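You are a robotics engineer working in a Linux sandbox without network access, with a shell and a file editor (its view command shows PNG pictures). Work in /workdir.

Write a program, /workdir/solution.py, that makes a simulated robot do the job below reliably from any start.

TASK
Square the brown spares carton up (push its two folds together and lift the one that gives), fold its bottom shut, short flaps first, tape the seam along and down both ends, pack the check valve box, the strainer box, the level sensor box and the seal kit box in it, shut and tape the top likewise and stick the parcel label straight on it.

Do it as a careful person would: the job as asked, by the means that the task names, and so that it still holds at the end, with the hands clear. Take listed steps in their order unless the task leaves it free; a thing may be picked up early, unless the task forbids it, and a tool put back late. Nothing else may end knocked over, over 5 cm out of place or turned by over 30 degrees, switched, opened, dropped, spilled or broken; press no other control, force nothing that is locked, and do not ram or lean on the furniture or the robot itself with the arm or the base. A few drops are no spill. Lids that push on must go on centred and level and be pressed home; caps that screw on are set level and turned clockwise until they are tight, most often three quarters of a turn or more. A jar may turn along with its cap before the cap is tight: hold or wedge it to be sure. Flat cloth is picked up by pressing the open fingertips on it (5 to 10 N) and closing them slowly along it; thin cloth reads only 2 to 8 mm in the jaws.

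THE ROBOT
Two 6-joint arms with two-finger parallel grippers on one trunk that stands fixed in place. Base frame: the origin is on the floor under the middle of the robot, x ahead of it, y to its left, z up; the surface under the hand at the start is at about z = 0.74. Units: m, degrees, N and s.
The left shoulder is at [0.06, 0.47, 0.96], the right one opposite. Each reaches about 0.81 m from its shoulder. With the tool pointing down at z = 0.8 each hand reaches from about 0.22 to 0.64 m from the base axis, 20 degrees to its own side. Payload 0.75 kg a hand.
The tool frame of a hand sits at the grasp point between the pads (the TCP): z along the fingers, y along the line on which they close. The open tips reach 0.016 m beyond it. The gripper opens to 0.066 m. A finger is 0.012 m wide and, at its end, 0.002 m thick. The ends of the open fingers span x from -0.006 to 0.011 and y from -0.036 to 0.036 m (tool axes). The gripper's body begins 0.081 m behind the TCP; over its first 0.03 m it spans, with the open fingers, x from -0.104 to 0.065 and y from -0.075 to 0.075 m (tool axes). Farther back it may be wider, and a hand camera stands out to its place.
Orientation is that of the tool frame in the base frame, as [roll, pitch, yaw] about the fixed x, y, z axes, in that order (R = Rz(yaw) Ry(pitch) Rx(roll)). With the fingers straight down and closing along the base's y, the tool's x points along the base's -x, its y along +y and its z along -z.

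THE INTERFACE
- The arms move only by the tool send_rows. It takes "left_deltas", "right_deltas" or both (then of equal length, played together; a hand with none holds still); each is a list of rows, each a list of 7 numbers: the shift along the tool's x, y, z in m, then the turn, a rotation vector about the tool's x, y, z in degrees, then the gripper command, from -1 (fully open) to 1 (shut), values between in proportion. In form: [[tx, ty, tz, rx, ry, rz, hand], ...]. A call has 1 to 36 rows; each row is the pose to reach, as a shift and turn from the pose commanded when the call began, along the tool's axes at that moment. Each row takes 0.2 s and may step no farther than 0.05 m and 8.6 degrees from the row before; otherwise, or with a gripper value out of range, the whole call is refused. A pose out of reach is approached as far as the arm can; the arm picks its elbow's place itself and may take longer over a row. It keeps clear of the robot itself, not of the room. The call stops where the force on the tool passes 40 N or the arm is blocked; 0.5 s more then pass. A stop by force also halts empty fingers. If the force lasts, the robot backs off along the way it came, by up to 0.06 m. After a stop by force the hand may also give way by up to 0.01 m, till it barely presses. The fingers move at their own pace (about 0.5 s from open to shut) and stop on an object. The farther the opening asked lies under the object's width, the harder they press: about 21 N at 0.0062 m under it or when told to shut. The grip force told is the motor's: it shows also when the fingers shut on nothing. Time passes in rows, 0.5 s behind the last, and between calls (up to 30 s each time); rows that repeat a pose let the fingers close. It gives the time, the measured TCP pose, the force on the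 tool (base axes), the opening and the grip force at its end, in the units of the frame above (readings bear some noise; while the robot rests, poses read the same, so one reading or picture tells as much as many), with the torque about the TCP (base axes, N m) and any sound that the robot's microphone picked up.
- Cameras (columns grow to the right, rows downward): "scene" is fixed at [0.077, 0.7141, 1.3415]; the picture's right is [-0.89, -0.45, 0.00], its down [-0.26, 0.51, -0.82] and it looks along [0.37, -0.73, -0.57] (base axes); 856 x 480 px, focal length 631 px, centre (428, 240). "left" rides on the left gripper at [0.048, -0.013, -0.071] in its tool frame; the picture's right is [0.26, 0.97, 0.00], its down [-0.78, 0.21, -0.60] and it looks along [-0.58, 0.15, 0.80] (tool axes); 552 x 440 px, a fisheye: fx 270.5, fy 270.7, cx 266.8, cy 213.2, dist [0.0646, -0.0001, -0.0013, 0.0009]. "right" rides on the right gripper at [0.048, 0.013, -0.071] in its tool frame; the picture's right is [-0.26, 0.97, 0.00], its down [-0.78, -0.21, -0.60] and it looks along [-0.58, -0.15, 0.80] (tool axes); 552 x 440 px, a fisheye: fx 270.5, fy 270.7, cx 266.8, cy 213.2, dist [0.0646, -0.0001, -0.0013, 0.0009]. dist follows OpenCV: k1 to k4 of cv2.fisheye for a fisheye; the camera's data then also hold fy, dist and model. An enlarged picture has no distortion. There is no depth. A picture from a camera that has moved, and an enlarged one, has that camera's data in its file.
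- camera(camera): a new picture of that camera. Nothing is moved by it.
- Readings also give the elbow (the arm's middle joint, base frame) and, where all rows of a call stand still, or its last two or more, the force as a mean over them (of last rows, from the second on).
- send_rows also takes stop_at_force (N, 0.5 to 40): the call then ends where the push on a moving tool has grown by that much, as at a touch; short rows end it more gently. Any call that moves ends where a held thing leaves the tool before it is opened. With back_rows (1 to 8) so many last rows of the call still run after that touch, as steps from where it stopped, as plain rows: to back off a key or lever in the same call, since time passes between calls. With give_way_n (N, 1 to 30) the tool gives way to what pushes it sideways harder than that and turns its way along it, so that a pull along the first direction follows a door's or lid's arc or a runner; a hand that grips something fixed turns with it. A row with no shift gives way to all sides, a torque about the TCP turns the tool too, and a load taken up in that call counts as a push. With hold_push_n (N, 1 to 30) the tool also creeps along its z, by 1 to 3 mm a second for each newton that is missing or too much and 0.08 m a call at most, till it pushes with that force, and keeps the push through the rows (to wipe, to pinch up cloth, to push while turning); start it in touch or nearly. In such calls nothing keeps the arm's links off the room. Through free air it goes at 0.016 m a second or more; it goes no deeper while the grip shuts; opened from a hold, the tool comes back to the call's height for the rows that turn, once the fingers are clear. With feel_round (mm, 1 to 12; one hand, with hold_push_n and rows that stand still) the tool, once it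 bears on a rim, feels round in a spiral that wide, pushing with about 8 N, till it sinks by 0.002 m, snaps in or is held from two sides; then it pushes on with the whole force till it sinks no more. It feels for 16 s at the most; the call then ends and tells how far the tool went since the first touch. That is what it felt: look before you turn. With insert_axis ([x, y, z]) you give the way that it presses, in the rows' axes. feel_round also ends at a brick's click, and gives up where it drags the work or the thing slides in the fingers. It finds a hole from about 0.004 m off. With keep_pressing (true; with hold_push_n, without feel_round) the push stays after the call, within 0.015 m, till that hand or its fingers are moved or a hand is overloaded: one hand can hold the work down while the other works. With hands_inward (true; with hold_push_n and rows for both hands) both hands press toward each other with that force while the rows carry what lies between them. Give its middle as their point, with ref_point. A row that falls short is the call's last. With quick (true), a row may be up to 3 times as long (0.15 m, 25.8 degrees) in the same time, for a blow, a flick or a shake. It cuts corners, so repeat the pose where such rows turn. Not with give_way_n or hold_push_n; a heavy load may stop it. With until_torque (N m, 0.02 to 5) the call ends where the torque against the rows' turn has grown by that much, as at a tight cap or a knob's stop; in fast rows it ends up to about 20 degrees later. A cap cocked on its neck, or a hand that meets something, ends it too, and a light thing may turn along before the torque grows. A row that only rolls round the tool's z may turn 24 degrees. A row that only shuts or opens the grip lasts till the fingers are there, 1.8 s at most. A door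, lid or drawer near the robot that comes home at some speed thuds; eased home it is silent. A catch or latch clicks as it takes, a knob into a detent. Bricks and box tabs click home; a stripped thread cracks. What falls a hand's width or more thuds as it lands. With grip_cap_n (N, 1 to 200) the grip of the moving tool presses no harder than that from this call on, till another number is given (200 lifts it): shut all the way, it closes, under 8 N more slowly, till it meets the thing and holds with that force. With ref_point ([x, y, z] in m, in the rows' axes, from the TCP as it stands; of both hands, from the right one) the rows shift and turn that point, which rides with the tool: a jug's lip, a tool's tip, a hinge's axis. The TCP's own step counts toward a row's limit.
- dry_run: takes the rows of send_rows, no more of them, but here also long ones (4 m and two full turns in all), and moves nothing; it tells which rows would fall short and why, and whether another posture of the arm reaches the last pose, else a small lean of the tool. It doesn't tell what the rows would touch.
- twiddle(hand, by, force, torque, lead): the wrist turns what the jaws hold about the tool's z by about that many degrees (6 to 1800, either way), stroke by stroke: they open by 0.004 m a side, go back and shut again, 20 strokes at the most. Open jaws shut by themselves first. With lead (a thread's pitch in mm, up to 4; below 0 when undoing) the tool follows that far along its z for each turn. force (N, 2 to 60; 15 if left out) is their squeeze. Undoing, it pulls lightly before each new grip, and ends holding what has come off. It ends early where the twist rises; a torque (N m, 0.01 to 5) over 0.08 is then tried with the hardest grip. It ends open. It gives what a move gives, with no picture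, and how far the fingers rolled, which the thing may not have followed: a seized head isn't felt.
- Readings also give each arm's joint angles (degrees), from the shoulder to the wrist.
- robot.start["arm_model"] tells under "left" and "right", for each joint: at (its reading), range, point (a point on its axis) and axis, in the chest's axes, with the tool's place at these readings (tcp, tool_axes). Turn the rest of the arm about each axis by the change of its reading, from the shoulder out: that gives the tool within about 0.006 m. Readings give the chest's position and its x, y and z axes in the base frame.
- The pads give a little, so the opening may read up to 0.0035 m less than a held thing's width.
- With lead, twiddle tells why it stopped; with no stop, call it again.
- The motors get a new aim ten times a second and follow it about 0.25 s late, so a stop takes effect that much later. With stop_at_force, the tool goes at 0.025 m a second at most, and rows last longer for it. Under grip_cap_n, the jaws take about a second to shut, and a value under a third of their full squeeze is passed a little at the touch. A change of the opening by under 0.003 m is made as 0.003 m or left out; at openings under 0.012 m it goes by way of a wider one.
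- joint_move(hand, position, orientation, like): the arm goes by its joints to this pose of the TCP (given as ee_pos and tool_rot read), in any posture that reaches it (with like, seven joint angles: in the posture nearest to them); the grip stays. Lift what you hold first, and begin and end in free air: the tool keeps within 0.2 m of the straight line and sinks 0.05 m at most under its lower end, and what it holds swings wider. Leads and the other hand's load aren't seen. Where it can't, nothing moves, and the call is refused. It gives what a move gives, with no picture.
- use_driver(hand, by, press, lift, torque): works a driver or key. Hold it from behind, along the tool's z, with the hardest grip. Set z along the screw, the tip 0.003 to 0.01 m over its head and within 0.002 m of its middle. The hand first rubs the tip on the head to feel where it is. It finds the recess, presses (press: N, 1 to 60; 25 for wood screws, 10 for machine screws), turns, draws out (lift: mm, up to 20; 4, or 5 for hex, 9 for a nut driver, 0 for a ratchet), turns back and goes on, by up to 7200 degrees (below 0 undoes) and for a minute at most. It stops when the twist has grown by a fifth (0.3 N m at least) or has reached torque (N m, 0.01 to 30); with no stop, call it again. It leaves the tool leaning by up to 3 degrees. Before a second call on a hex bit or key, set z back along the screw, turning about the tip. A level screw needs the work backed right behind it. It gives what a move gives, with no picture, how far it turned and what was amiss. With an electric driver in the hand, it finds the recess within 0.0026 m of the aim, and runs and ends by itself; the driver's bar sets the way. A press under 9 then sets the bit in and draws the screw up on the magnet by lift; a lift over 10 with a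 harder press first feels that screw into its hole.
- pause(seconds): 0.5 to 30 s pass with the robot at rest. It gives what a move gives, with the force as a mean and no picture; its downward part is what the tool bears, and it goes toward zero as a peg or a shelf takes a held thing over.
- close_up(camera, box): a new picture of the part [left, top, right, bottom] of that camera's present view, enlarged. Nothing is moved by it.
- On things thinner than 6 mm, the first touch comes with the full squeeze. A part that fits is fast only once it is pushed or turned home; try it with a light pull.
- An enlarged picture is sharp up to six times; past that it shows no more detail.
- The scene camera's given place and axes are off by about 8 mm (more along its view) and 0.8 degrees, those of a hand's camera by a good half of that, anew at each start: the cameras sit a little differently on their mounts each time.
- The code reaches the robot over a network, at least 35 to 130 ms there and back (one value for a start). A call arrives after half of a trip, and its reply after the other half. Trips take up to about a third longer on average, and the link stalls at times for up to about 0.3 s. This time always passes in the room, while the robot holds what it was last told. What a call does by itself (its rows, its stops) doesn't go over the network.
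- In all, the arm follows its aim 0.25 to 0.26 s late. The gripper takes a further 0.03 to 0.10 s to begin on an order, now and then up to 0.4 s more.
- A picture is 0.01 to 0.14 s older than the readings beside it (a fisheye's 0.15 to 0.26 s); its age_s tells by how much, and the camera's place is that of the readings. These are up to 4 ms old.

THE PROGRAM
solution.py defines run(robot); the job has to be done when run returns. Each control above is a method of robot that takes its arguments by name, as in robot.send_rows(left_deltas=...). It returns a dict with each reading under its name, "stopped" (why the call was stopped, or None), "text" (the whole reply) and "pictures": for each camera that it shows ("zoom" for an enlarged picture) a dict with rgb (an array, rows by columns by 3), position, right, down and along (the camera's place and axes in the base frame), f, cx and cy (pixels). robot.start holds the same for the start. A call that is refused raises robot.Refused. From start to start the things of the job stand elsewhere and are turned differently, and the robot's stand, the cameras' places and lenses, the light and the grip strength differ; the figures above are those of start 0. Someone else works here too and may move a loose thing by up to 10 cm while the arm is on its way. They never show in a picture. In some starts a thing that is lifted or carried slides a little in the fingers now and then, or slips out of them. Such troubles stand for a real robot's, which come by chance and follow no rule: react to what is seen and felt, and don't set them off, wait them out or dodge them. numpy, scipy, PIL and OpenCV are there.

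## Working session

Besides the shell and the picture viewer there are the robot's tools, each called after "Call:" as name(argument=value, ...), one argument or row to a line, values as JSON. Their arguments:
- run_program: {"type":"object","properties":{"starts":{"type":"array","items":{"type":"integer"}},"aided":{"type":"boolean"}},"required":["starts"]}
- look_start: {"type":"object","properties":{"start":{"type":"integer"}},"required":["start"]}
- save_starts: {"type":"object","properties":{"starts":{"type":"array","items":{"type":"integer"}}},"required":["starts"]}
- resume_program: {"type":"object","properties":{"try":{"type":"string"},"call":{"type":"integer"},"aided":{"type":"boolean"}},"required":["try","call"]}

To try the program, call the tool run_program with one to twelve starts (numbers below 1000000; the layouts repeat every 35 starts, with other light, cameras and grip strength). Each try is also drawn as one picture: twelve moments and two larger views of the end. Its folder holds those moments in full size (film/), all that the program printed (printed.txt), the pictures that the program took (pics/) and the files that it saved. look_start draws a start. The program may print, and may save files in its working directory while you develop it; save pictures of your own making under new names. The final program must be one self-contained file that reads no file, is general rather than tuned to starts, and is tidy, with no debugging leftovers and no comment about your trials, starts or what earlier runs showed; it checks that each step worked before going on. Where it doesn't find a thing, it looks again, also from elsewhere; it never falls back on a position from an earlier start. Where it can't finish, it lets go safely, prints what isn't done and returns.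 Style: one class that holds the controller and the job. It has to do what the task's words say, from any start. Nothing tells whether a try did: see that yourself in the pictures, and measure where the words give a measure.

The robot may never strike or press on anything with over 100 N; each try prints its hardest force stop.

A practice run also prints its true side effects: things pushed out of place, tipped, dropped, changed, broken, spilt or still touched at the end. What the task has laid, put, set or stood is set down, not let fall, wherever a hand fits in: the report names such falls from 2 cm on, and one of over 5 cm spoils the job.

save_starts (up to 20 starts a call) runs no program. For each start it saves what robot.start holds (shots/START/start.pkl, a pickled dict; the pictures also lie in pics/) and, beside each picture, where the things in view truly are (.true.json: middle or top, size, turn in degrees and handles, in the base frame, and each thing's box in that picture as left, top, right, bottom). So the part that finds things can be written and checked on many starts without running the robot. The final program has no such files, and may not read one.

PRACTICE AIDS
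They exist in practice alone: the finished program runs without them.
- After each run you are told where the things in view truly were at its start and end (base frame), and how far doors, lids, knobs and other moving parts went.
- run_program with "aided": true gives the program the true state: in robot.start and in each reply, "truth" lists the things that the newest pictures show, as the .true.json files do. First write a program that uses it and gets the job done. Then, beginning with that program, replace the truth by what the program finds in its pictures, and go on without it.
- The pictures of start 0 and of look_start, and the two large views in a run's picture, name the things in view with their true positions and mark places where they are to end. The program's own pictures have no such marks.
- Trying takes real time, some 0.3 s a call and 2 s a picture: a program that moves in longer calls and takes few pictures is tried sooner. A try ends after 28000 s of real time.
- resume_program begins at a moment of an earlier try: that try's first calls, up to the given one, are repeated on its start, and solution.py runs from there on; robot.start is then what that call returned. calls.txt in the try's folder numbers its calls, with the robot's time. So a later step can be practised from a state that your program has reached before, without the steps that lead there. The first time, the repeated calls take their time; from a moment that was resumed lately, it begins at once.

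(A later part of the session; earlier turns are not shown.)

```bash
cd /workdir && for f in x5 x6 x7; do echo "#### $f"; cat dev/$f.py; done
```

```text
#### x5
WATCH[:]=['gun','tape']
ROLLER=vec(.1415,-.0505,0)
def gun_at(P,s,lean):
    u=-UP*cos(lean)-s*sin(lean); w=np.cross(UP,s)
    return tool_at(P,np.column_stack([u,np.cross(w,u),w]),ROLLER)
def gun(c,p,sd,flip):
    c.swing(PARK,inverse('right',pose((.42,-.55,1.0),aim(vec(-.3,0,-1),vec(-1,0,0)))),rest=1); c.snap('g',cam='right')
    t=thing(c.truth,'blue tape gun'); G=pose((*t['centre'][:2],.769),rz(t['yaw'])); u,v=G[:3,0],G[:3,1]
    R=aim(u*cos(p)-UP*sin(p),u if flip else -u); T=pose(carry(G,(-.052,-.017,-.006)),R)
    c.swing(right=inverse('right',shifted(T,(0,0,.09))),rest=1); c.settle('right')
    c.glide(right=T,step=.01,rest=1); c.settle('right'); c.jaws('right',0); c.show('shut','right'); c.snap('shut',cam='right')
    grip=inv(G)@c.where('right')
    c.load['right']=(.4,carry(inv(grip),(.02,0,0)))
    def regrip(tag):
        nonlocal grip
        G1=gun_truth(c,c.where('right')@inv(grip)); new=inv(G1)@c.where('right'); log(tag,'roller',carry(G1,ROLLER).round(3),'grip',new[:3,3].round(3),turn_of(new@inv(grip)).round(1)); return new
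    c.glide(right=shifted(T,(0,0,.2)),step=.015,rest=2); c.snap('lift',cam='right'); grip=regrip('lift')
    t=thing(c.truth0,'brown spares carton'); M=carry(pose((*t['centre'][:2],TABLE),rz(t['yaw'])),(.08,0.0,0)); s=vec(cos(sd),sin(sd),0)
    at=lambda d,z,l: gun_at(M+s*d+UP*(z+.012+.011),s,l)@grip
    c.swing(right=inverse('right',at(-.1,.08,-10),c.goal['right']),rest=1); c.settle('right'); c.snap('hang',cam='right'); grip=regrip('hang')
    c.swing(left=inverse('left',tool_at(M+(vec(-0.1,.3,.15) if flip else vec(-.06,.24,.13)),aim(vec(0.4 if flip else .35,-1,-.5),-UP))),rest=1)
    def both(tag):
        c.show(tag,'right'); peek(c,tag,M,110); regrip(tag); c.snap(tag,cam='left')
    both('ready'); c.mark('ready')
    c.glide(right=at(-.1,-.008,-10),step=.008,rest=1); both('press')
    c.glide(right=at(-.04,-.008,-10),step=.006,rest=1); both('p1')
    c.glide(right=at(.04,-.008,-10),step=.006,rest=1); both('p2')
    c.glide(right=at(.04,-.005,-36),twist=3,rest=1); both('l36')
    c.glide(right=at(.1,.03,-36),step=.004,rest=1); both('pull')
    c.glide(right=at(.1,.07,-70),step=.004,twist=2,rest=1); both('l70')
    c.glide(right=at(.12,.07,-70),step=.004,rest=1); both('pull')
    c.glide(right=at(.12,.12,-30),step=.008,rest=1); both('up')
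    log([t for t in c.truth if 'carton' not in t['name'] and 'box' not in t['name']])
def square(c):
    t=thing(c.truth0,'brown spares carton'); C=pose((*t['centre'][:2],TABLE),rz(t['yaw'])); ex,ey=C[:3,0],C[:3,1]; mid=carry(C,(.0,0,.08))
    def chisel(hand,x,z,a,y=0,off=None):
        s=SIDE[hand]; R=aim(s*ex*sin(a)-UP*cos(a),-ey)
        return tool_at(carry(C,(x,y,z)),R,(0,(np.sign(R[:,1]@(s*ex+UP)))*(.002*(a<80) if off is None else off),.016))
    L=lambda x,z,a=42: chisel('left',x,z,a); R=lambda x,z,a=40: chisel('right',x,z,a,0,-.033)
    arc=lambda a,r=.143,t=40: R(.11+r*cos(a),.0035+r*sin(a),t)
    c.swing(inverse('left',L(-.135,.12)),inverse('right',R(.285,.12)),grips={'left':1,'right':-1})
    c.glide(L(-.13,.02),R(.28,.02),rest=1); c.settle('left','right')
    c.glide(L(-.122,.0025),R(.272,.009),step=.006,rest=1); c.settle('left','right',within=.001); c.show('down')
    c.glide(L(-.107,.0025),R(.25,.009),step=.004,rest=1); c.show('touch')
    c.glide(right=[arc(a,.138) for a in range(4,21,2)],rest=1); c.show('lift'); peek(c,'lift',mid)
    c.glide(right=[arc(a) for a in range(22,61,4)]+[arc(a,.146) for a in range(62,91,4)],rest=1); peek(c,'90',mid,250)
    c.glide(right=[arc(90,.146,3)],rest=1);  c.glide(right=[arc(90,.139,3)],step=.003,rest=1); c.show('press','right'); peek(c,'press',mid,250)
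    c.glide(left=[L(-.135,.004),L(-.16,.1,42),L(-.27,.15,42)],step=.015,rest=1); peek(c,'over',mid,250)
    c.mark('top')
    top=lambda a: R(.11+.15*cos(a),.003+.15*sin(a)-.0105*np.clip((150-a)/40,0,1),3)
    A=np.arange(90,146,5); c.glide(right=[top(a) for a in A],step=.01,rest=2); c.show('o','right'); peek(c,'o',mid,250)
    c.glide(right=[top(a) for a in A[::-1]],step=.01,rest=1); peek(c,'b',mid,250)
    c.glide(right=shifted(c.aimed('right'),UP*.04+ex*.02),step=.005,rest=2); peek(c,'rest',mid,250)
    c.call('pause',seconds=10); peek(c,'rest',mid,250)
    c.mark('rest')
    t=thing(c.truth,'brown spares carton'); C=pose((*t['centre'][:2],TABLE),rz(t['yaw'])); ex,ey=C[:3,0],C[:3,1]
    R=lambda x,z,a=40: chisel('right',x,z,a)
    c.glide([L(-.17,.15,50),L(-.14,.107,55)],[R(.17,.2,45),R(.14,.107,90)],grips={'right':-1},rest=1); c.settle('left','right')
    c.glide(L(-.116,.107,55),R(.116,.107,90),step=.005,rest=1); peek(c,'near',mid,250)
    c.glide(L(-.107,.107,55),R(.106,.107,90),step=.003,rest=1); c.show('squeeze'); peek(c,'squeeze',mid,250)
    c.C=C; c.mark('held')
def turn_up(c):
    C=c.C; ex,ey=C[:3,0],C[:3,1]; mid=carry(C,(.0,0,.14))
    A=pose(carry(C,(0,0,.107)),C[:3,:3]); l0=c.aimed('left'); r0=inv(A)@c.aimed('right')
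    def both(dy,z,roll,pitch=0,skew=0):
        B=shifted(A,ey*dy+UP*(z-.107)); tip=pose((.106,0,0))
        return shifted(l0,B[:3,3]-A[:3,3]),B@tip@pose(matrix=ry(-pitch)@rx(-roll))@inv(tip)@r0
    def go(*W,**k): c.glide([w[0] for w in W],[w[1] for w in W],**k)
    go(both(0,.19,0),step=.01,rest=1); c.show('up'); peek(c,'up',mid,250)
    go(both(0.02,.19,45),both(0.03,.19,90),twist=5,rest=1); c.show('rolled'); peek(c,'rolled',mid,250)
    c.mark('air')
    go(both(0.03,.15,90,25),both(0.03,.12,90,25),step=.008,twist=4,rest=1); c.show('set'); peek(c,'set',mid,250)
    c.mark('set')
    c.glide(shifted(c.aimed('left'),-ex*.06),shifted(c.aimed('right'),ex*.06),step=.006,rest=1); peek(c,'free',mid,250)
    c.call('pause',seconds=10); peek(c,'free',mid,250)
    c.mark('free')
def run(robot):
    c=begin(robot)
    if c.which==14: square(c); turn_up(c)
    else: gun(c,50,68,0)
#### x6
MOCK=__name__=='<run_path>'
def stand_truth(c):
    t=thing(c.truth,'brown spares carton'); w=[x['now'] for x in c.truth if x['name'].endswith(('left wall','right wall'))]; th=w[0] if w else 90
    R=rz(t['yaw']+180); return pose(vec(*t['centre'][:2],TABLE)+R@vec(-.075*cos(th),-.075*sin(th),0),R)
def grab(c):
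    t=thing(c.truth,'brown spares carton'); C=pose((*t['centre'][:2],TABLE),rz(t['yaw'])); ex,ey=C[:3,0],C[:3,1]; mid=carry(C,(.0,0,.14))
    def tip(hand,x,z,a):
        s=SIDE[hand]; R=aim(s*ex*sin(a)-UP*cos(a),-ey)
        return tool_at(carry(C,(x,-.032,z)),R,(0,0,.016))
    L=lambda x,z,a: tip('left',x,z,a); R=lambda x,z,a: tip('right',x,z,a)
    c.glide([L(-.17,.15,50),L(-.14,.1,55)],[R(.17,.2,45),R(.14,.1,90)],grips={'right':-1},rest=1); c.settle('left','right')
    c.glide(L(-.118,.1,55),R(.118,.1,90),step=.005,rest=1)
    c.glide(L(-.104,.1,55),R(.103,.1,90),step=.003,rest=1); c.show('squeeze'); peek(c,'squeeze',mid,250)
    A=pose(carry(C,(0,-.032,.1)),C[:3,:3]); l0=inv(A)@c.aimed('left'); r0=inv(A)@c.aimed('right')
    goal=pose((.41,-.122,0),rz(-98))
    def both(share,z,roll):
        B=blend(A,goal,share); B[2,3]=TABLE+z
        return B@l0,B@pose(matrix=rx(-roll))@r0
    def go(*W,**k): c.glide([w[0] for w in W],[w[1] for w in W],**k)
    for w in ((0,.13,0),(0,.2,0),(0,.2,45),(0,.2,90),(.5,.2,90),(1,.2,90)):
        go(both(*w),step=.01,twist=5,rest=1); c.show(w); peek(c,'roll',mid,250)
        assert MOCK or thing(c.truth,'brown spares carton')['centre'][2]>.75
    go(both(1,.163,90),step=.008,twist=4,rest=1); c.show('set'); peek(c,'set',mid,250)
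    ex=goal[:3,0]
    c.glide(shifted(c.aimed('left'),-ex*.05),shifted(c.aimed('right'),ex*.05),step=.008,rest=1); peek(c,'free',mid,250)
    c.K=stand_truth(c) if thing(c.truth,'brown spares carton')['tilt']>80 else pose((.385,-.118,TABLE),rz(82)); log(c.K); c.mark('free')
def shorts(c):
    K=c.K; X,Y=K[:3,0],K[:3,1]; mid=carry(K,(0,0,.17)); H=.168
    def tip(hand,a,r,t,off=.002):
        s=SIDE[hand]; R=aim(-s*X*sin(t)-UP*cos(t),UP-s*X)
        return tool_at(carry(K,(s*(.11-r*sin(a)+off*cos(a)),0,H+r*cos(a)+off*sin(a))),R,(.007*np.clip((100-t-a)/10,-1,1),0,.016))
    def go(W,**k): c.glide([tip('left',*w) for w in W],[tip('right',*w) for w in W],**k)
    c.glide(shifted(c.aimed('left'),UP*.05),shifted(c.aimed('right'),UP*.06),grips={'left':1,'right':1})
    c.swing(*[inverse(h,tip(h,0,.055,55,.06),c.goal[h]) for h in SIDE]); go([(0,.055,55,.015)],rest=1); c.settle('left','right'); peek(c,'pre',mid,200)
    tilt=lambda a: np.interp(a,[0,60,130,150],[55,50,30,22])
    last=0
    for most,hold in ((90,0),(90,10),(110,0),(125,0),(140,0)):
        go([(a,.055,tilt(a)) for a in np.arange(last,most+1,5)],rest=1); peek(c,f'f{most}',mid,200); c.show(most)
        if hold: c.call('pause',seconds=hold)
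        go([(a,.055,tilt(a)) for a in np.arange(most,most-71,-10)],rest=1); peek(c,f'r{most}',mid,200); last=most-70
        c.mark(f'r{most}')
def run(robot):
    c=begin(robot); grab(c); shorts(c)
#### x7
MOCK=__name__=='<run_path>'
WATCH[:]=['tape']
def stand_truth(c):
    t=thing(c.truth,'brown spares carton'); w=[x['now'] for x in c.truth if x['name'].endswith(('left wall','right wall'))]; th=w[0] if w else 90
    R=rz(t['yaw']+180); return pose(vec(*t['centre'][:2],TABLE)+R@vec(-.075*cos(th),-.075*sin(th),0),R)
def shorts(c,most,hold,first=0):
    K=c.K; X,Y=K[:3,0],K[:3,1]; mid=carry(K,(0,0,.17)); H=.168
    def tip(hand,a,r,t,off=.002):
        s=SIDE[hand]; R=aim(-s*X*sin(t)-UP*cos(t),Y)
        return tool_at(carry(K,(s*(.11-r*sin(a)+off*cos(a)),0,H+r*cos(a)+off*sin(a))),R,(0,.034*np.sign(R[2,1]),.016))
    def go(W,**k): c.glide([tip('left',*w) for w in W],[tip('right',*w) for w in W],**k)
    if not first: c.glide(shifted(c.aimed('left'),UP*.03),shifted(c.aimed('right'),UP*.04+X*-.03),grips={'left':-1,'right':-1})
    c.swing(*[inverse(h,tip(h,first,.045,50,.05),c.goal[h]) for h in SIDE],grips={'left':-1,'right':-1}); go([(first,.045,50,.015)],rest=1); c.settle('left','right')
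    tilt=lambda a: np.interp(a,[0,60,100,150],[50,45,33,20])
    go([(a,.045,tilt(a)) for a in np.arange(first,most+1,4)],rest=1); c.show(most); c.settle('left','right'); peek(c,f'f{most}',mid,200); c.show(most)
    c.call('pause',seconds=hold)
    go([(a,.045,tilt(a)) for a in np.arange(most,49,-10)]+[(50,.07,45,.04)],rest=1); peek(c,f'r{most}',mid,200)
    c.trim={h:np.zeros(6) for h in SIDE}
    c.mark(f'shorts{most}')
def longs(c):
    if not MOCK: c.K=stand_truth(c)
    K=c.K; X,Y=K[:3,0],K[:3,1]; mid=carry(K,(0,0,.17)); H=.1715
    def tip(hand,a,r,off=.002,x=0,t=46):
        s=SIDE[hand]; R=aim(-s*X*sin(t)-UP*cos(t),Y)
        return tool_at(carry(K,(s*x,s*(.075-r*sin(a)+off*cos(a)),H+r*cos(a)+off*sin(a))),R,(-s*.007*cos(a),0,.016))
    def go(W,**k): c.glide([tip('left',*w) for w in W],[tip('right',*w) for w in W],**k)
    go([(0,.13,-.06,.08),(0,.12,.02,.04),(0,.064,.02,-.016)],grips={'left':1,'right':1},rest=1); c.settle('left','right'); peek(c,'pre',mid,200)
    last=0; on=lambda a:(a,np.interp(a,[25,90],[.064,.05]),.002,np.interp(a,[0,25,50],[-.016,-.008,0]))
    for most in (25,45,65,90):
        go([on(a) for a in np.arange(last,most+1,5)],rest=1); peek(c,f'l{most}',mid,200); c.show(most); last=most
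        if most==25 and min([t['now'] for t in c.truth if t['name'].endswith(('front bottom flap','back bottom flap'))])<10:
            go([(0,.064,.02,-.016),(0,.12,.02,.04),(0,.13,-.06,.08)],rest=1); peek(c,'jam',mid,200)
            if not MOCK: c.K=stand_truth(c)
            return False
    c.call('pause',seconds=10)
    go([on(a) for a in np.arange(90,29,-10)]+[(30,.09,.02,.06)],rest=1); peek(c,'rl',mid,200)
    c.mark('longs'); return True
def hold(c):
    c.K=K=c.K if MOCK else stand_truth(c); X,Y=K[:3,0],K[:3,1]; mid=carry(K,(0,0,.17)); H=.1735
    T=lambda z: tool_at(carry(K,(.075,0,H+z)),aim(-X*sin(30)-UP*cos(30),UP-X),(-.006,0,.016))
    c.glide(right=shifted(c.aimed('right'),-X*.1+UP*.02))
    c.swing(left=inverse('left',T(.09),c.goal['left']),grips={'left':-1},rest=1); c.settle('left')
    c.glide(left=T(-.008),step=.008,rest=1); c.show('hold','left'); peek(c,'hold',mid,200)
    c.mark('hold')
def run(robot):
    c=begin(robot); longs(c); hold(c)
```

```bash
cd /workdir && for f in x9 x10 an_tape2 mock an; do echo "#### $f"; cat dev/$f.py; done
```

```text
#### x9
WATCH[:]=['tape']
ROLLER=vec(.1415,-.0505,0); H=.1735
def gun_at(P,s,lean):
    u=-UP*cos(lean)-s*sin(lean); w=np.cross(UP,s)
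    return tool_at(P,np.column_stack([u,np.cross(w,u),w]),ROLLER)
def longs(c):
    if not MOCK: c.K=stand_truth(c)
    K=c.K; mid=carry(K,(0,0,.17))
    def pinch(hand,a,back=0,K=K,dz=0,t=55):
        s=SIDE[hand]; F=K@pose((0,s*.073,.1715+dz),rx(s*a))
        return F@pose((s*.088,0,.052),aim(vec(-s*sin(t),0,-cos(t)),UP))@pose((0,0,-back))
    def go(W,**k): c.glide([pinch('left',*w) for w in W],[pinch('right',*w) for w in W],**k)
    c.swing(*[inverse(h,pinch(h,0,.08),c.goal[h]) for h in SIDE],gaps={'left':.05,'right':.05},rest=1); c.settle('left','right')
    go([(0,0)],step=.01,rest=1); c.settle('left','right'); c.jaws(0,0)
    c.K=K2=pose((.39,-.115,TABLE),rz(80)); X,Y=K2[:3,0],K2[:3,1]
    go([(a,0,blend(K,K2,min(a/25,1)),-.005) for a in np.linspace(0,74,16)],rest=1,twist=5); c.call('pause',seconds=10)
    c.glide(left=[pinch('left',a,0,K2) for a in np.linspace(72,42,6)],twist=5); c.jaws(left=.025)
    T=lambda y,z: tool_at(carry(K2,(.07,y,H+z)),aim(-X*sin(30)-UP*cos(30),UP-X),(-.006,0,.016))
    c.glide(left=[pinch('left',42,.06,K2),shifted(pinch('left',42,.06,K2),UP*.03)],step=.015)
    c.glide(left=[T(.012,.085),T(.012,.055)],gaps={'left':JAW},rest=1); c.settle('left'); peek(c,'over',mid,200)
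    c.glide(left=[T(.012,.038),T(.005,.027),T(0,.017)],step=.006,gaps={'left':[JAW,JAW,.055]},pushes={'left':-UP*6},rest=2); c.show('half','left'); peek(c,'half',mid,200)
    c.jaws(right=.012); c.glide(right=[pinch('right',70,.05,K2),shifted(pinch('right',70,.09,K2),UP*.04)],step=.012,rest=1); peek(c,'out',mid,200)
    c.glide(left=T(0,0),step=.004,gaps={'left':[.055,.046]},pushes={'left':-UP*17},rest=2); c.show('hold','left'); peek(c,'hold',mid,200)
    if not MOCK:
        c.K=stand_truth(c); log(c.K); assert min(t['now'] for t in c.truth if t['name'].endswith(('front bottom flap','back bottom flap')))>80
    c.mark('hold')
def regrip(c,tag):
    if MOCK: return
    G1=gun_truth(c,c.where('right')@inv(c.held)); new=inv(G1)@c.where('right'); log(tag,'roller',carry(inv(c.K),carry(G1,ROLLER)).round(3),'grip',new[:3,3].round(3),turn_of(new@inv(c.held)).round(1)); return new
def gun(c,p=50):
    c.swing(right=inverse('right',pose((.42,-.55,1.0),aim(vec(-.3,0,-1),vec(-1,0,0)))),gaps={'right':JAW},rest=1)
    t=dict(centre=[.494,-.589],yaw=12); G=pose((*t['centre'][:2],.769),rz(t['yaw'])); u,v=G[:3,0],G[:3,1]
    T=pose(carry(G,(-.052,-.017,-.006)),aim(u*cos(p)-UP*sin(p),-u))
    c.swing(right=inverse('right',shifted(T,(0,0,.09))),rest=1); c.settle('right')
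    c.glide(right=T,step=.01,rest=1); c.settle('right'); c.jaws(right=0); c.show('shut','right')
    c.held=inv(G)@c.where('right'); c.load['right']=(.4,carry(inv(c.held),(.02,0,0))); c.tip['right']=carry(inv(c.held),ROLLER); c.G0=G
    c.glide(right=shifted(T,(0,0,.2)),step=.015,rest=2)
    K=c.K; X=K[:3,0]
    c.swing(right=inverse('right',at(c,-.16,.15,-10),c.goal['right']),rest=1); c.settle('right'); c.snap('hang',cam='right'); c.held=regrip(c,'hang') if not MOCK else c.held
    c.mark('gun')
def at(c,x,z,l): return gun_at(carry(c.K,(x,0,z)),c.K[:3,0],l)@c.held
def both(c,tag,x=-.11):
    c.show(tag,'right'); peek(c,tag,carry(c.K,(x,0,.15)),150); regrip(c,tag)
def tape(c):
    K=c.K; X=K[:3,0]; r=.012
    c.glide(right=at(c,-.135,H-.045,0),step=.008,rest=1); c.settle('right'); both(c,'pre'); c.held=regrip(c,'pre') if not MOCK else c.held
    c.glide(right=at(c,-.11-r,H-.045,0),step=.003,pushes={'right':X*2.5},rest=2); both(c,'press')
    c.mark('press')
    c.glide(right=at(c,-.11-r,H-.02,0),step=.004,pushes={'right':X*2.5+UP*2},rest=1); both(c,'up')
    c.glide(right=at(c,-.11-r,H+.005,0),step=.004,pushes={'right':X*1+UP*3},rest=1); both(c,'up')
    c.glide(right=at(c,-.11-r,H+.025,0),step=.004,pushes={'right':UP*3},rest=1); both(c,'above')
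    c.mark('above')
    c.glide(right=[at(c,-.11,H+.022,-10),at(c,-.10,H+r,-18)],step=.004,twist=3,pushes={'right':X*2},rest=1); both(c,'corner')
    c.glide(right=at(c,-.095,H+r,-18),step=.002,pushes={'right':-UP*7+X*2},rest=1); both(c,'down')
    for x in (-.06,-.02): c.glide(right=at(c,x,H+r,-18),step=.005,pushes={'right':-UP*7+X*3},rest=1); both(c,'top',-.08)
    c.mark('top')
def corner(c):
    K=c.K; X,Y=K[:3,0],K[:3,1]; d=unit(X*cos(55)+Y*sin(55))
    T=lambda z: tool_at(carry(K,(.08,.063,H+z)),aim(-d*sin(35)-UP*cos(35),UP)@rz(45),(-.006,0,.016))
    c.glide(left=shifted(c.aimed('left'),UP*.02),pushes={'left':np.zeros(3)},step=.007,rest=1); peek(c,'let',carry(K,(0,0,.15)),150)
    c.glide(left=[T(.025),T(.005)],gaps={'left':0},rest=1); c.glide(left=T(0),step=.002,pushes={'left':-UP*12},rest=2); c.show('corner','left')
def eye(c,tag):
    both(c,tag,0.05); c.snap(tag,cam='left')
def finish(c):
    K=c.K; X=K[:3,0]; r=.012; corner(c); eye(c,'corner')
    c.glide(right=at(c,.05,H+r,-18),step=.006,rest=1); eye(c,'mid')
    c.glide(right=at(c,.10,H+r,-18),step=.006,rest=1); eye(c,'end'); c.mark('end')
    c.glide(right=at(c,.11,H+r,-18),step=.004,pushes={'right':X*3})
    for b in (0,20,35,50,65):
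        c.glide(right=at(c,.11+.075*cos(b)+r*sin(b),H-.075*sin(b)+r*cos(b),-18),step=.005,pushes={'right':3*(X*cos(b)-UP*sin(b))},rest=1); eye(c,f'b{b}')
    c.mark('b65')
    c.glide(right=at(c,.21,H-.05,-18),step=.005,pushes={'right':X*0},rest=1); eye(c,'away')
    c.glide(right=[at(c,.19,H+.04,-18),at(c,.14,H+.06,-25),at(c,-.1,H+.12,-25)],step=.01,rest=1); eye(c,'away')
def wall_view(c,tag):
    K=c.K; X,Y=K[:3,0],K[:3,1]
    c.glide(left=shifted(c.aimed('left'),UP*.04),pushes={'left':np.zeros(3)},step=.01)
    c.swing(left=inverse('left',pose(carry(K,(.2,0.03,.2)),aim(-X*sin(70)-UP*cos(70),UP-X)@rz(20)),c.goal['left']),gaps={'left':JAW},rest=2); c.snap(tag,cam='left')
def centre(c,f=15):
    K=c.K; X=K[:3,0]; T=lambda z: tool_at(carry(K,(.06,0,H+z)),aim(-X*sin(30)-UP*cos(30),UP-X),(-.006,0,.016))
    c.swing(left=inverse('left',T(.04),c.goal['left']),gaps={'left':JAW}); c.glide(left=T(.003),step=.01,rest=1); c.glide(left=[T(.002),T(.001),T(0)],pushes={'left':-UP*f},rest=1)
def walls(c):
    X=c.K[:3,0]; r=.012; c.push['right']=np.zeros(3); c.anchor('right')
    for l,f in ((0,5),(-27,5),(-27,8),(0,8)):
        c.glide(right=[at(c,-.16,H+.02,l),at(c,-.14,H-.06,l)],step=.015,rest=1); c.settle('right'); peek(c,'pre',carry(c.K,(-.11,0,.15)),150); c.held=regrip(c,'pre') if not MOCK else c.held
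        c.glide(right=at(c,-.11-r,H-.06,l),step=.004); c.glide(right=[at(c,-.11-r,H-.06+i*.001,l) for i in (1,2,3)],pushes={'right':X*f},rest=2)
        c.glide(right=at(c,-.11-r,H-.02,l),step=.004,rest=1); both(c,f'up{l}_{f}')
        c.glide(right=[at(c,-.13,H-.02,l),at(c,-.15,H+.01,l)],step=.006,pushes={'right':X*0}); c.glide(right=at(c,-.1,H+.1,-5),rest=1); both(c,f'off{l}_{f}')
def heard(c): return c.last_sound
def low(c,f=15):
    K=c.K; X=K[:3,0]; T=lambda z: tool_at(carry(K,(.08,0,H+z)),aim(-X*sin(50)-UP*cos(50),UP-X),(-.006,0,.016))
    c.glide(left=shifted(c.aimed('left'),UP*.04),pushes={'left':np.zeros(3)},step=.01)
    c.swing(left=inverse('left',T(.04),c.goal['left']),gaps={'left':JAW}); c.glide(left=T(.003),step=.01,rest=1); c.glide(left=[T(.002),T(.001),T(0)],pushes={'left':-UP*f},rest=1)
def starts(c):
    X,Y=c.K[:3,0],c.K[:3,1]; r=.012; c.push['right']=np.zeros(3); c.anchor('right')
    for l,y in ((-18,0),(8,0),(28,0),(-18,.045)):
        A=lambda x,z,l=l: shifted(at(c,x,H+r+z,l),Y*y)
        c.glide(right=[A(-.11,.03),A(-.09,.012)],step=.015,rest=1); c.settle('right'); peek(c,'pre',carry(c.K,(-.11,0,.15)),150); c.held=regrip(c,'pre') if not MOCK else c.held
        x=-.09; c.sounds=[]
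        for f in (1,2,3,4,5.5,7,9):
            x+=.005; c.glide(right=A(x,0),step=.004,pushes={'right':-UP*f},rest=2)
            if c.sounds: break
        log('LEAN',l,y,'force',f,c.sounds); both(c,f'on{l}')
        c.glide(right=[A(x+.01,.04,0),A(x-.06,.08,0)],step=.01,pushes={'right':X*0},rest=1); log(c.sounds)
def run(robot):
    c=begin(robot); c.adrift["left"]=True; X=c.K[:3,0]; c.glide(right=[at(c,.16,H+.04,-18),at(c,.14,H+.06,-25),at(c,-.1,H+.12,-25)],step=.012,pushes={"right":X*0},rest=1); low(c); c.mark('taped'); starts(c)
#### x10
WATCH[:]=['tape']
ROLLER=vec(.1415,-.0505,0); H=.1735
def gun_at(P,s,lean):
    u=-UP*cos(lean)-s*sin(lean); w=np.cross(UP,s)
    return tool_at(P,np.column_stack([u,np.cross(w,u),w]),ROLLER)
def regrip(c,tag):
    if MOCK: return
    G1=gun_truth(c,c.where('right')@inv(c.held)); new=inv(G1)@c.where('right'); log(tag,'roller',carry(inv(c.K),carry(G1,ROLLER)).round(3),'grip',new[:3,3].round(3),turn_of(new@inv(c.held)).round(1)); return new

def at(c,x,z,l): return gun_at(carry(c.K,(x,0,z)),c.K[:3,0],l)@c.held
def both(c,tag,x=-.11):
    c.show(tag,'right'); peek(c,tag,carry(c.K,(x,0,.15)),150); regrip(c,tag)
def near(c,hand,T,sign=1):
    q=inverse(hand,T,None,-999)
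    return q if q[4]*sign>0 and abs(q[5])<172 and abs(q[3])<172 else vec(*q[:3],wrap(q[3]+180),-q[4],wrap(q[5]+180))
def put(c):
    T=c.G0@c.held; c.anchor('right')
    c.swing(right=near(c,'right',shifted(T,UP*.15)),rest=1); c.glide(right=shifted(T,UP*.02),rest=1); c.settle('right'); c.glide(right=T,step=.005,rest=1); c.load['right']=None; c.tip['right']=np.zeros(3)
    c.jaws(right=JAW); c.glide(right=shifted(T,UP*.12))
def yaw(c):
    K=c.K; K2=pose((.40,-.14,TABLE),rz(120))
    c.glide(left=shifted(c.aimed('left'),UP*.05),pushes={'left':np.zeros(3)},step=.01)
    def tip(hand,K,x,z):
        s=SIDE[hand]; return K@tool_at((s*x,0,z),aim(vec(-s*sin(35),0,-cos(35)),-UP),(0,0,.016))
    c.swing(*[near(c,h,tip(h,K,.15,.23)) for h in SIDE],gaps={'left':JAW,'right':JAW})
    def go(W,**k): c.glide([tip('left',*w) for w in W],[tip('right',*w) for w in W],**k)
    go([(K,.13,.13),(K,.112,.13)],step=.01,rest=1); go([(blend(K,K2,f),.112,.13) for f in np.linspace(0,1,12)],rest=1); go([(K2,.14,.13),(K2,.15,.24)],step=.01,rest=1)
    peek(c,'yaw',carry(K2,(0,0,.15)),200); c.K=K2 if MOCK else stand_truth(c); log(c.K)
def hold(c,f=15):
    K=c.K; X=K[:3,0]; T=lambda z: tool_at(carry(K,(.07,0,H+z)),aim(-X*sin(35)-UP*cos(35),-UP),(.006,0,.016))
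    c.swing(left=near(c,'left',T(.04)),gaps={'left':.046}); c.glide(left=T(.003),step=.01,rest=1); c.glide(left=[T(.002),T(.001),T(0)],pushes={'left':-UP*f},rest=1)
def corner(c):
    K=c.K; X,Y=K[:3,0],K[:3,1]; d=unit(X*cos(50)-Y*sin(50))
    T=lambda z: tool_at(carry(K,(.07,-.063,H+z)),aim(-d*sin(45)-UP*cos(45),-UP),(.006,0,.016))
    c.glide(left=shifted(c.aimed('left'),UP*.02),pushes={'left':np.zeros(3)},step=.007)
    c.glide(left=[T(.025),T(.005)],gaps={'left':0},rest=1); c.glide(left=[T(.002),T(.001),T(0)],pushes={'left':-UP*12},rest=1); c.show('corner','left')
def gun(c,p=50):
    G=c.G0; u=G[:3,0]; T=pose(carry(G,(-.052,-.017,-.004)),aim(u*cos(p)-UP*sin(p),u))
    c.swing(right=near(c,'right',shifted(T,(0,0,.12))),gaps={'right':JAW},rest=1); c.settle('right'); c.snap('g',cam='right')
    c.glide(right=T,step=.01,rest=1); c.settle('right'); c.jaws(right=0); c.show('shut','right'); c.snap('shut',cam='right')
    c.held=inv(G)@c.where('right'); c.load['right']=(.45,carry(inv(c.held),(.02,0,0))); c.tip['right']=carry(inv(c.held),ROLLER)
    c.glide(right=shifted(T,(0,0,.22)),step=.015,rest=2); c.snap('lift',cam='right')
    c.swing(right=near(c,'right',at(c,-.19,.18,-45)),rest=1); c.settle('right'); c.snap('hang',cam='right'); peek(c,'hang',carry(c.K,(-.2,0,.2)),200); c.held=regrip(c,'hang') if not MOCK else c.held
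    c.mark('gun')
def tape(c):
    K=c.K; X=K[:3,0]; r=.012; E=.113; c.sounds=[]
    for l in (-35,-45,-55,-65):
        c.glide(right=at(c,-E-r-.012,H-.05,l),step=.008,pushes={'right':0*X},rest=1); c.settle('right'); peek(c,'pre',carry(c.K,(-.15,0,.2)),200); c.held=regrip(c,'pre') if not MOCK else c.held
        c.glide(right=at(c,-E-r,H-.05,l),step=.003,pushes={'right':X*4},rest=2); c.glide(right=at(c,-E-r,H-.04,l),step=.003,rest=1); both(c,f'press{l}')
        if c.sounds: break
    c.mark('press')
    c.glide(right=at(c,-E-r,H,l),step=.004,pushes={'right':X*3+UP*2},rest=1); both(c,'up')
    c.glide(right=[at(c,-E-r*cos(a),H+r*sin(a),l+(-20-l)*a/90) for a in range(0,91,15)],pushes={'right':-UP*4+X*2},rest=1); both(c,'corner')
    c.glide(right=at(c,-.04,H+r,-15),step=.006,rest=1); both(c,'top',-.08); corner(c)
    c.glide(right=at(c,E,H+r,35),step=.006,twist=3,rest=1); both(c,'end',.05); c.snap('end',cam='right'); c.mark('end')
    c.glide(right=[at(c,E+r*sin(a),H+r*cos(a),35+a/90*15) for a in range(0,91,15)],pushes={'right':-UP*2-X*3},rest=1); both(c,'over',.05)
    c.glide(right=at(c,E+r,H-.055,50),step=.004,rest=1); both(c,'down',.05); c.snap('down',cam='right'); c.mark('down')
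    for l in (40,30,20):
        d=max(r,.0112*sin(l)*-1+.0265*cos(l))
        c.glide(right=at(c,E+d,H-.055-(50-l)*.0003,l),twist=3,rest=2); both(c,f'cut{l}',.05)
    c.glide(right=[at(c,E+.05,H-.05,25),at(c,E+.05,H+.02,20)],step=.008,pushes={'right':0*X},rest=1); c.snap('off',cam='right'); both(c,'off',0)
def run(robot):
    c=begin(robot); put(c); yaw(c); hold(c); gun(c); tape(c)
#### an_tape2
exec(open('dev/an.py').read())
ROLLER=vec(.1415,-.0505,0)
def gun_at(P,s,lean):
    u=-UP*cos(lean)-s*sin(lean); w=np.cross(UP,s)
    return tool_at(P,np.column_stack([u,np.cross(w,u),w]),ROLLER)
def held(p,flip): return pose((-.052,-.017,-.006),aim(vec(cos(p),0,-sin(p)),vec(1 if flip else -1,0,0)))
def path(H,l0,l1,lt=0):
    W=[(-.135,H-.05,l0),(-.122,H-.05,l0),(-.122,H,l0),(-.11,H+.012,min(l0+30,lt)),(0,H+.012,lt),(.11,H+.012,max(lt,l1-10)),(.122,H,l1),(.122,H-.055,l1),(.15,H-.055,l1)]
    return [np.array(a)+(np.array(b)-a)*f for a,b in zip(W,W[1:]) for f in(0,.33,.66)]
def ok(x,y,s,H,l0,l1,p,flip,sign):
    K=pose((x,y,TABLE),rz(s)); q=None; Q=[]
    for X,z,l in path(H,l0,l1):
        T=gun_at(carry(K,(X,0,z)),K[:3,0],l)@held(p,flip)
        if q is None:
            q=inverse('right',T,None,-999)
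            if q is None: return None
            if sign<0: q=vec(*q[:3],wrap(q[3]+180),-q[4],wrap(q[5]+180))
        n=inverse('right',T,q,5)
        if n is None or n[2]<32 or n[2]>158 or np.abs(n-q).max()>35: return None
        q=n; Q.append(q)
    return np.array(Q)
if __name__=='__main__':
  for flip in (0,1):
    for l0,l1 in ((-55,45),(-55,-10),(0,45)):
        print('flip',flip,l0,l1)
        for s in range(70,181,10):
            o=[f"{x:.2f},{y:.2f}{'+' if sg>0 else '-'}" for x in(.34,.38,.42) for y in(-.26,-.2,-.14,-.08) for sg in(1,-1) if all(ok(x,y,s,H,l0,l1,50,flip,sg) is not None for H in(.1735,.105))]
            if o: print('  ',s,' '.join(o))
#### mock
# offline kinematic stand-in: python3 dev/mock.py START...   (runs solution.py in tmp/mock)
import sys,os,pickle,glob,json,runpy,signal,numpy as np,traceback
os.environ['MOCKRUN']='1'
from scipy.spatial.transform import Rotation
os.chdir('/workdir'); S=runpy.run_path('solution.py'); g=S['run'].__globals__; forward,inverse,pose,turn,inv=[g[k] for k in 'forward inverse pose turn inv'.split()]
class Refused(Exception): pass
class Mock:
    Refused=Refused
    def __init__(s,k):
        st=pickle.load(open(f'/workdir/shots/{k}/start.pkl','rb')); s.pics={c:st[c] for c in('scene','left','right')} if 'scene' in st else st['pictures']
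        tr={}
        for f in glob.glob(f'/workdir/shots/{k}/**/*.true.json',recursive=True):
            d=json.load(open(f)); d=d if isinstance(d,list) else d['things']
            for t in d: tr[t['name']]=t
        tr.setdefault('blue tape gun',dict(name='blue tape gun',centre={22:[.611,-.48,.769],14:[.493,-.593,.769]}.get(k,[.52,-.5,.769]),yaw={22:28}.get(k,12),tilt=0))
        s.truth=list(tr.values()); s.r={k:v for k,v in st.items() if k not in s.pics}; s.t=0; s.rows=0
        s.q={h:np.delete(np.array(st[h+'_joint angles'],float),2) for h in('left','right')}; s.cmd={h:forward(h,s.q[h]) for h in s.q}; s.o={h:.066 for h in s.q}
        if g.get('STATE'):
            import zlib,base64; d=pickle.loads(zlib.decompress(base64.b64decode(g['STATE']))); s.cmd=dict(d['command']); s.truth=d.get('truth') or s.truth
            s.q={h:np.delete(np.array(d['reading'][h+'_joint angles'],float),2) for h in s.q}
        s.start=s.rep(pictures=s.pics,truth=s.truth)
    def rep(s,**kw):
        r=dict(s.r); r.update(stopped=None,time_s=s.t,text='')
        for h,q in s.q.items():
            T=forward(h,q); r[h+'_ee_pos']=T[:3,3].tolist(); r[h+'_tool_rot']=Rotation.from_matrix(T[:3,:3]).as_euler('xyz',degrees=True).tolist(); r[h+'_joint angles']=np.insert(q,2,0).tolist(); r[h+'_opening']=s.o[h]
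        r.update(kw); return r
    def send_rows(s,left_deltas=None,right_deltas=None,**kw):
        for h,rows in(('left',left_deltas),('right',right_deltas)):
            if not rows: continue
            assert 1<=len(rows)<=36; base=prev=s.cmd[h]
            for r in rows:
                T=base@pose(r[:3],turn(r[3:6])); d=inv(prev)@T
                if np.linalg.norm(d[:3,3])>.05 or np.linalg.norm(g['turn_of'](d))>8.6: raise Refused(f'row too long {h}')
                q=inverse(h,T,s.q[h],0)
                if q is None: print('  mock: unreachable',h,T[:3,3].round(3))
                else: s.q[h]=q
                prev=T; s.o[h]=(1-r[6])*.033
            s.cmd[h]=prev; n=len(rows)
        s.t+=.2*n+.6; return s.rep()
    def joint_move(s,hand,position,orientation,like=None):
        T=pose(position,Rotation.from_euler('xyz',orientation,degrees=True).as_matrix()); s.q[hand]=inverse(hand,T,np.delete(np.array(like),2),0); s.cmd[hand]=T; s.t+=1; return s.rep()
    def camera(s,camera): return s.rep(pictures={camera:s.pics[camera]},truth=s.truth)
    def close_up(s,camera,box): return s.rep(pictures={'zoom':s.pics[camera]},truth=s.truth)
    def pause(s,seconds): s.t+=seconds; return s.rep()
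os.makedirs('tmp/mock',exist_ok=True); os.chdir('tmp/mock')
for k in map(int,sys.argv[1:]):
    m=Mock(k)
    try: S['run'](m); print(k,'ok t=%.0f'%m.t)
    except Exception: print(k,'FAILED',''.join(traceback.format_exc().splitlines(True)[-7:]))
#### an
import sys,os,glob
sys.path.insert(0,'/workdir'); os.chdir('/workdir')
exec(''.join(open(f).read() for f in sorted(glob.glob('src/*.py')) if '99_' not in f)+open('dev/devtail.py').read()+open('dev/consts.py').read())
from tools_montage import montage
cv2.imwrite('tmp/m.png',np.zeros((8,8,3),np.uint8))
def load(f): return pickle.load(open(f,'rb'))
```

View /workdir/start0/pics/000_scene.png

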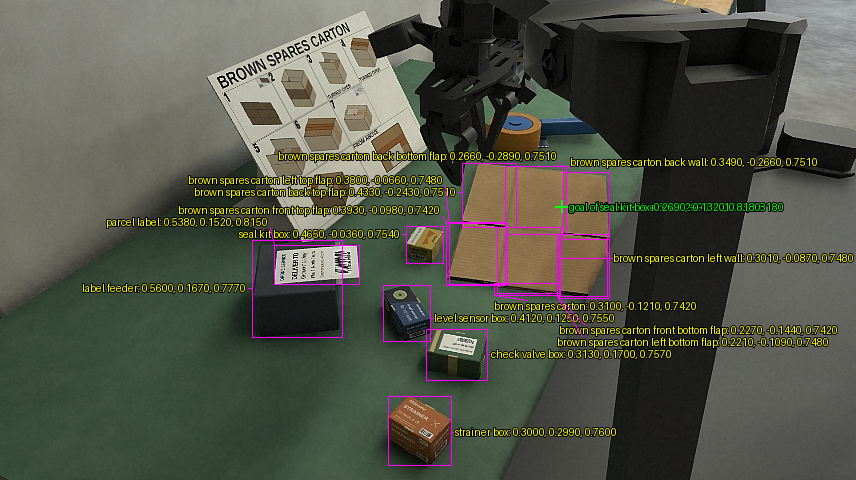

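```bash
cd /workdir && ./lg 033_start14 170 | tail -50; ls runs/033_start14 runs/033_start14/film; cat runs/033_start14/printed.txt | tail -20
```

```text
    [156] yaw C=[0.35, -0.169, 0.864] yaw -59.0 tilt 90 bbf=90 fbf=90 ftf=1 lbf=90 lw=88 rbf=90 rw=88
[[-0.515  -0.8572  0.      0.4157]
 [ 0.8572 -0.515   0.     -0.1329]
 [ 0.      0.      1.      0.74  ]
 [ 0.      0.      0.      1.    ]]
    [162] g C=[0.349, -0.169, 0.864] yaw -59.0 tilt 90 gun=[0.496, -0.591, 0.769] y12.0 t0 bbf=90 fbf=90 ftf=1 lbf=90 lw=88 rbf=90 rw=88
[164] shut r p=[ 0.447 -0.618  0.765] e=[ 0 -2  0] a=[-0.2 -0.2 -0. ] F=[-4  2  6] o=0.0217 q=[-34  29 128 105  30  35]
    [165] shut C=[0.349, -0.169, 0.864] yaw -59.0 tilt 90 gun=[0.496, -0.591, 0.769] y12.0 t0 bbf=90 fbf=90 ftf=1 lbf=90 lw=88 rbf=90 rw=88
    [167] lift C=[0.349, -0.169, 0.864] yaw -59.0 tilt 90 gun=[0.498, -0.592, 0.978] y12.0 t12 bbf=90 fbf=90 ftf=1 lbf=90 lw=88 rbf=90 rw=88
    [169] hang C=[0.349, -0.169, 0.864] yaw -59.0 tilt 90 gun=[0.587, -0.402, 0.988] y102.0 t100 bbf=90 fbf=90 ftf=1 lbf=90 lw=88 rbf=90 rw=88
    [170] hang C=[0.349, -0.169, 0.864] yaw -59.0 tilt 90 gun=[0.587, -0.402, 0.988] y102.0 t100 bbf=90 fbf=90 ftf=1 lbf=90 lw=88 rbf=90 rw=88
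hang roller [-0.186 -0.041  0.186] grip [-0.054 -0.01  -0.008] [  0.6 -13.6   0.2]
== mark gun call 170 t 330.6 wall 71
    [175] pre C=[0.349, -0.169, 0.864] yaw -59.0 tilt 90 gun=[0.55, -0.356, 0.949] y121.0 t90 bbf=90 fbf=90 ftf=1 lbf=90 lw=88 rbf=90 rw=88
pre roller [-0.139 -0.     0.12 ] grip [-0.054 -0.011 -0.009] [ 0.2  0.1 -0.5]
[177] press-35 r p=[ 0.562 -0.353  1.011] e=[0 6 0] a=[ 0.1 -0.6  0.6] F=[  2  -3 -13] o=0.0221 q=[ -4  20  84  53  69 -42]
    [178] press-35 C=[0.349, -0.169, 0.864] yaw -59.0 tilt 90 gun=[0.544, -0.34, 0.96] y121.0 t90 bbf=90 fbf=90 ftf=1 lbf=90 lw=88 rbf=90 rw=88
press-35 roller [-0.123 -0.003  0.13 ] grip [-0.054 -0.011 -0.008] [-0.9  0.1 -1.3]
    [181] pre C=[0.349, -0.169, 0.864] yaw -59.0 tilt 90 gun=[0.556, -0.367, 0.928] y121.0 t90 bbf=90 fbf=90 ftf=1 lbf=90 rbf=90 rw=88
pre roller [-0.139  0.001  0.119] grip [-0.055 -0.011 -0.009] [-0.3  0.2 -1.7]
[183] press-45 r p=[ 0.574 -0.375  0.981] e=[ 0  4 -4] a=[ 0.1 -0.   0.9] F=[  4  -2 -12] o=0.0223 q=[ -9  29  80  62  77 -44]
    [184] press-45 C=[0.349, -0.169, 0.864] yaw -59.0 tilt 90 gun=[0.55, -0.353, 0.934] y122.0 t90 bbf=90 fbf=90 ftf=1 lbf=90 lw=88 rbf=90 rw=88
press-45 roller [-0.124  0.     0.125] grip [-0.055 -0.009 -0.009] [-0.1  0.  -1.9]
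    [187] pre C=[0.349, -0.169, 0.864] yaw -59.0 tilt 90 gun=[0.562, -0.376, 0.903] y121.0 t91 bbf=90 fbf=90 ftf=1 lbf=90 lw=88 rbf=90 rw=88
pre roller [-0.141  0.001  0.117] grip [-0.055 -0.008 -0.008] [ 1.2 -0.2 -2.5]
[189] press-55 r p=[ 0.582 -0.391  0.944] e=[-1  4 -8] a=[ 0.1 -0.3  0.7] F=[  3  -3 -14] o=0.0231 q=[-12  38  77  69  83 -44]
    [190] press-55 C=[0.349, -0.169, 0.864] yaw -59.0 tilt 90 gun=[0.554, -0.362, 0.904] y122.0 t90 bbf=90 fbf=90 ftf=1 lbf=90 lw=88 rbf=90 rw=88
press-55 roller [-0.124  0.002  0.119] grip [-0.056 -0.008 -0.009] [-0.1  0.3 -1.9]
    [192] pre C=[0.349, -0.169, 0.864] yaw -59.0 tilt 90 gun=[0.562, -0.378, 0.876] y121.0 t90 bbf=90 fbf=90 ftf=1 lbf=90 lw=88 rbf=90 rw=88
pre roller [-0.136  0.001  0.116] grip [-0.057 -0.008 -0.009] [-0.4  0.  -2. ]
SOUND 194 rip
[194] press-65 r p=[ 0.591 -0.403  0.912] e=[ 1  2 -7] a=[ 0.1 -0.4  0.5] F=[ 10  -6 -14] o=0.0231 q=[-14  48  71  75  90 -43]
    [195] press-65 C=[0.349, -0.168, 0.864] yaw -58.0 tilt 90 gun=[0.558, -0.367, 0.881] y122.0 t90 bbf=90 fbf=90 ftf=1 lbf=90 lw=88 rbf=90 rw=88
press-65 roller [-0.125  0.001  0.125] grip [-0.057 -0.008 -0.009] [-0.2  0.4 -0.6]
== mark press call 195 t 359.4 wall 100
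SOUND 196 rip
[196] up r p=[ 0.589 -0.4    0.959] e=[-1  5  0] a=[0.8 0.5 0.7] F=[  3  -2 -12] o=0.0229 q=[-14  43  70  76  92 -37]
    [197] up C=[0.349, -0.168, 0.864] yaw -58.0 tilt 90 gun=[0.554, -0.363, 0.929] y122.0 t90 bbf=90 fbf=90 ftf=1 lbf=90 lw=88 rbf=90 rw=88
up roller [-0.119  0.003  0.179] grip [-0.058 -0.008 -0.01 ] [0.1 0.3 0.5]
[198] corner r p=[ 0.537 -0.312  1.088] e=[ 0  5 -9] a=[0.3 1.7 0.6] F=[20  0  0] o=0.0222 q=[  4  12  79  41  70 -26]
    [199] corner C=[0.349, -0.168, 0.864] yaw -58.0 tilt 90 gun=[0.52, -0.307, 1.033] y126.0 t88 bbf=90 fbf=90 ftf=1 lbf=90 lw=88 rbf=90 rw=88
corner roller [-0.098  0.005  0.185] grip [-0.057 -0.011 -0.01 ] [-0.3  0.7  3.3]
[200] top r p=[ 0.49  -0.235  1.097] e=[ -1   6 -10] a=[0.  2.  0.4] F=[18  5  2] o=0.0219 q=[ 18   5  85  30  62 -13]
    [201] top C=[0.349, -0.168, 0.864] yaw -58.0 tilt 90 gun=[0.475, -0.233, 1.04] y127.0 t87 bbf=90 fbf=90 ftf=1 lbf=90 lw=88 rbf=90 rw=88
top roller [-0.018  0.004  0.186] grip [-0.057 -0.012 -0.009] [-2.4  0.6  5.1]
[204] corner l p=[ 0.435 -0.033  0.93 ] e=[-1  0  1] a=[-0.6  0.3  0.3] F=[-5  4 13] o=0.0 q=[ 41  48  51  46  70 -80]
runs/033_start14:
calls.txt
film
film.png
log.txt
pics
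printed.txt
s0156_yaw.jpg
s0162.pkl
s0162_g.jpg
s0165.pkl
s0165_shut.jpg
s0167.pkl
s0167_lift.jpg
s0169.pkl
s0169_hang.jpg
s0170_hang.jpg
s0175_pre.jpg
s0178_press-35.jpg
s0181_pre.jpg
s0184_press-45.jpg
s0187_pre.jpg
s0190_press-55.jpg
s0192_pre.jpg
s0195_press-65.jpg
s0197_up.jpg
s0199_corner.jpg
s0201_top.jpg
solution.py
state_gun.pkl
state_press.pkl

runs/033_start14/film:
00_251s.png
01_265s.png
02_265s.png
03_280s.png
04_297s.png
05_313s.png
06_313s.png
07_331s.png
08_349s.png
09_370s.png
10_370s.png
11_375s.png
Traceback (most recent call last):
  File "solution.py", line 552, in run
    c=begin(robot); put(c); yaw(c); hold(c); gun(c); tape(c)
                                                     ~~~~^^^
  File "solution.py", line 544, in tape
    c.glide(right=at(c,E,H+r,35),step=.006,twist=3,rest=1); both(c,'end',.05); c.snap('end',cam='right'); c.mark('end')
    ~~~~~~~^^^^^^^^^^^^^^^^^^^^^^^^^^^^^^^^^^^^^^^^^^^^^^^
  File "solution.py", line 356, in glide
    raise Trouble(f"the {hand} hand cannot reach {way[leg + 1][:3, 3].round(3)}")
<run_path>.Trouble: the right hand cannot reach [0.324 0.037 1.113]
```

```bash
cd /workdir && ./mt 033_start14 3 0.8 162 169 170 195 197 201
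```

```text
(no output)
```

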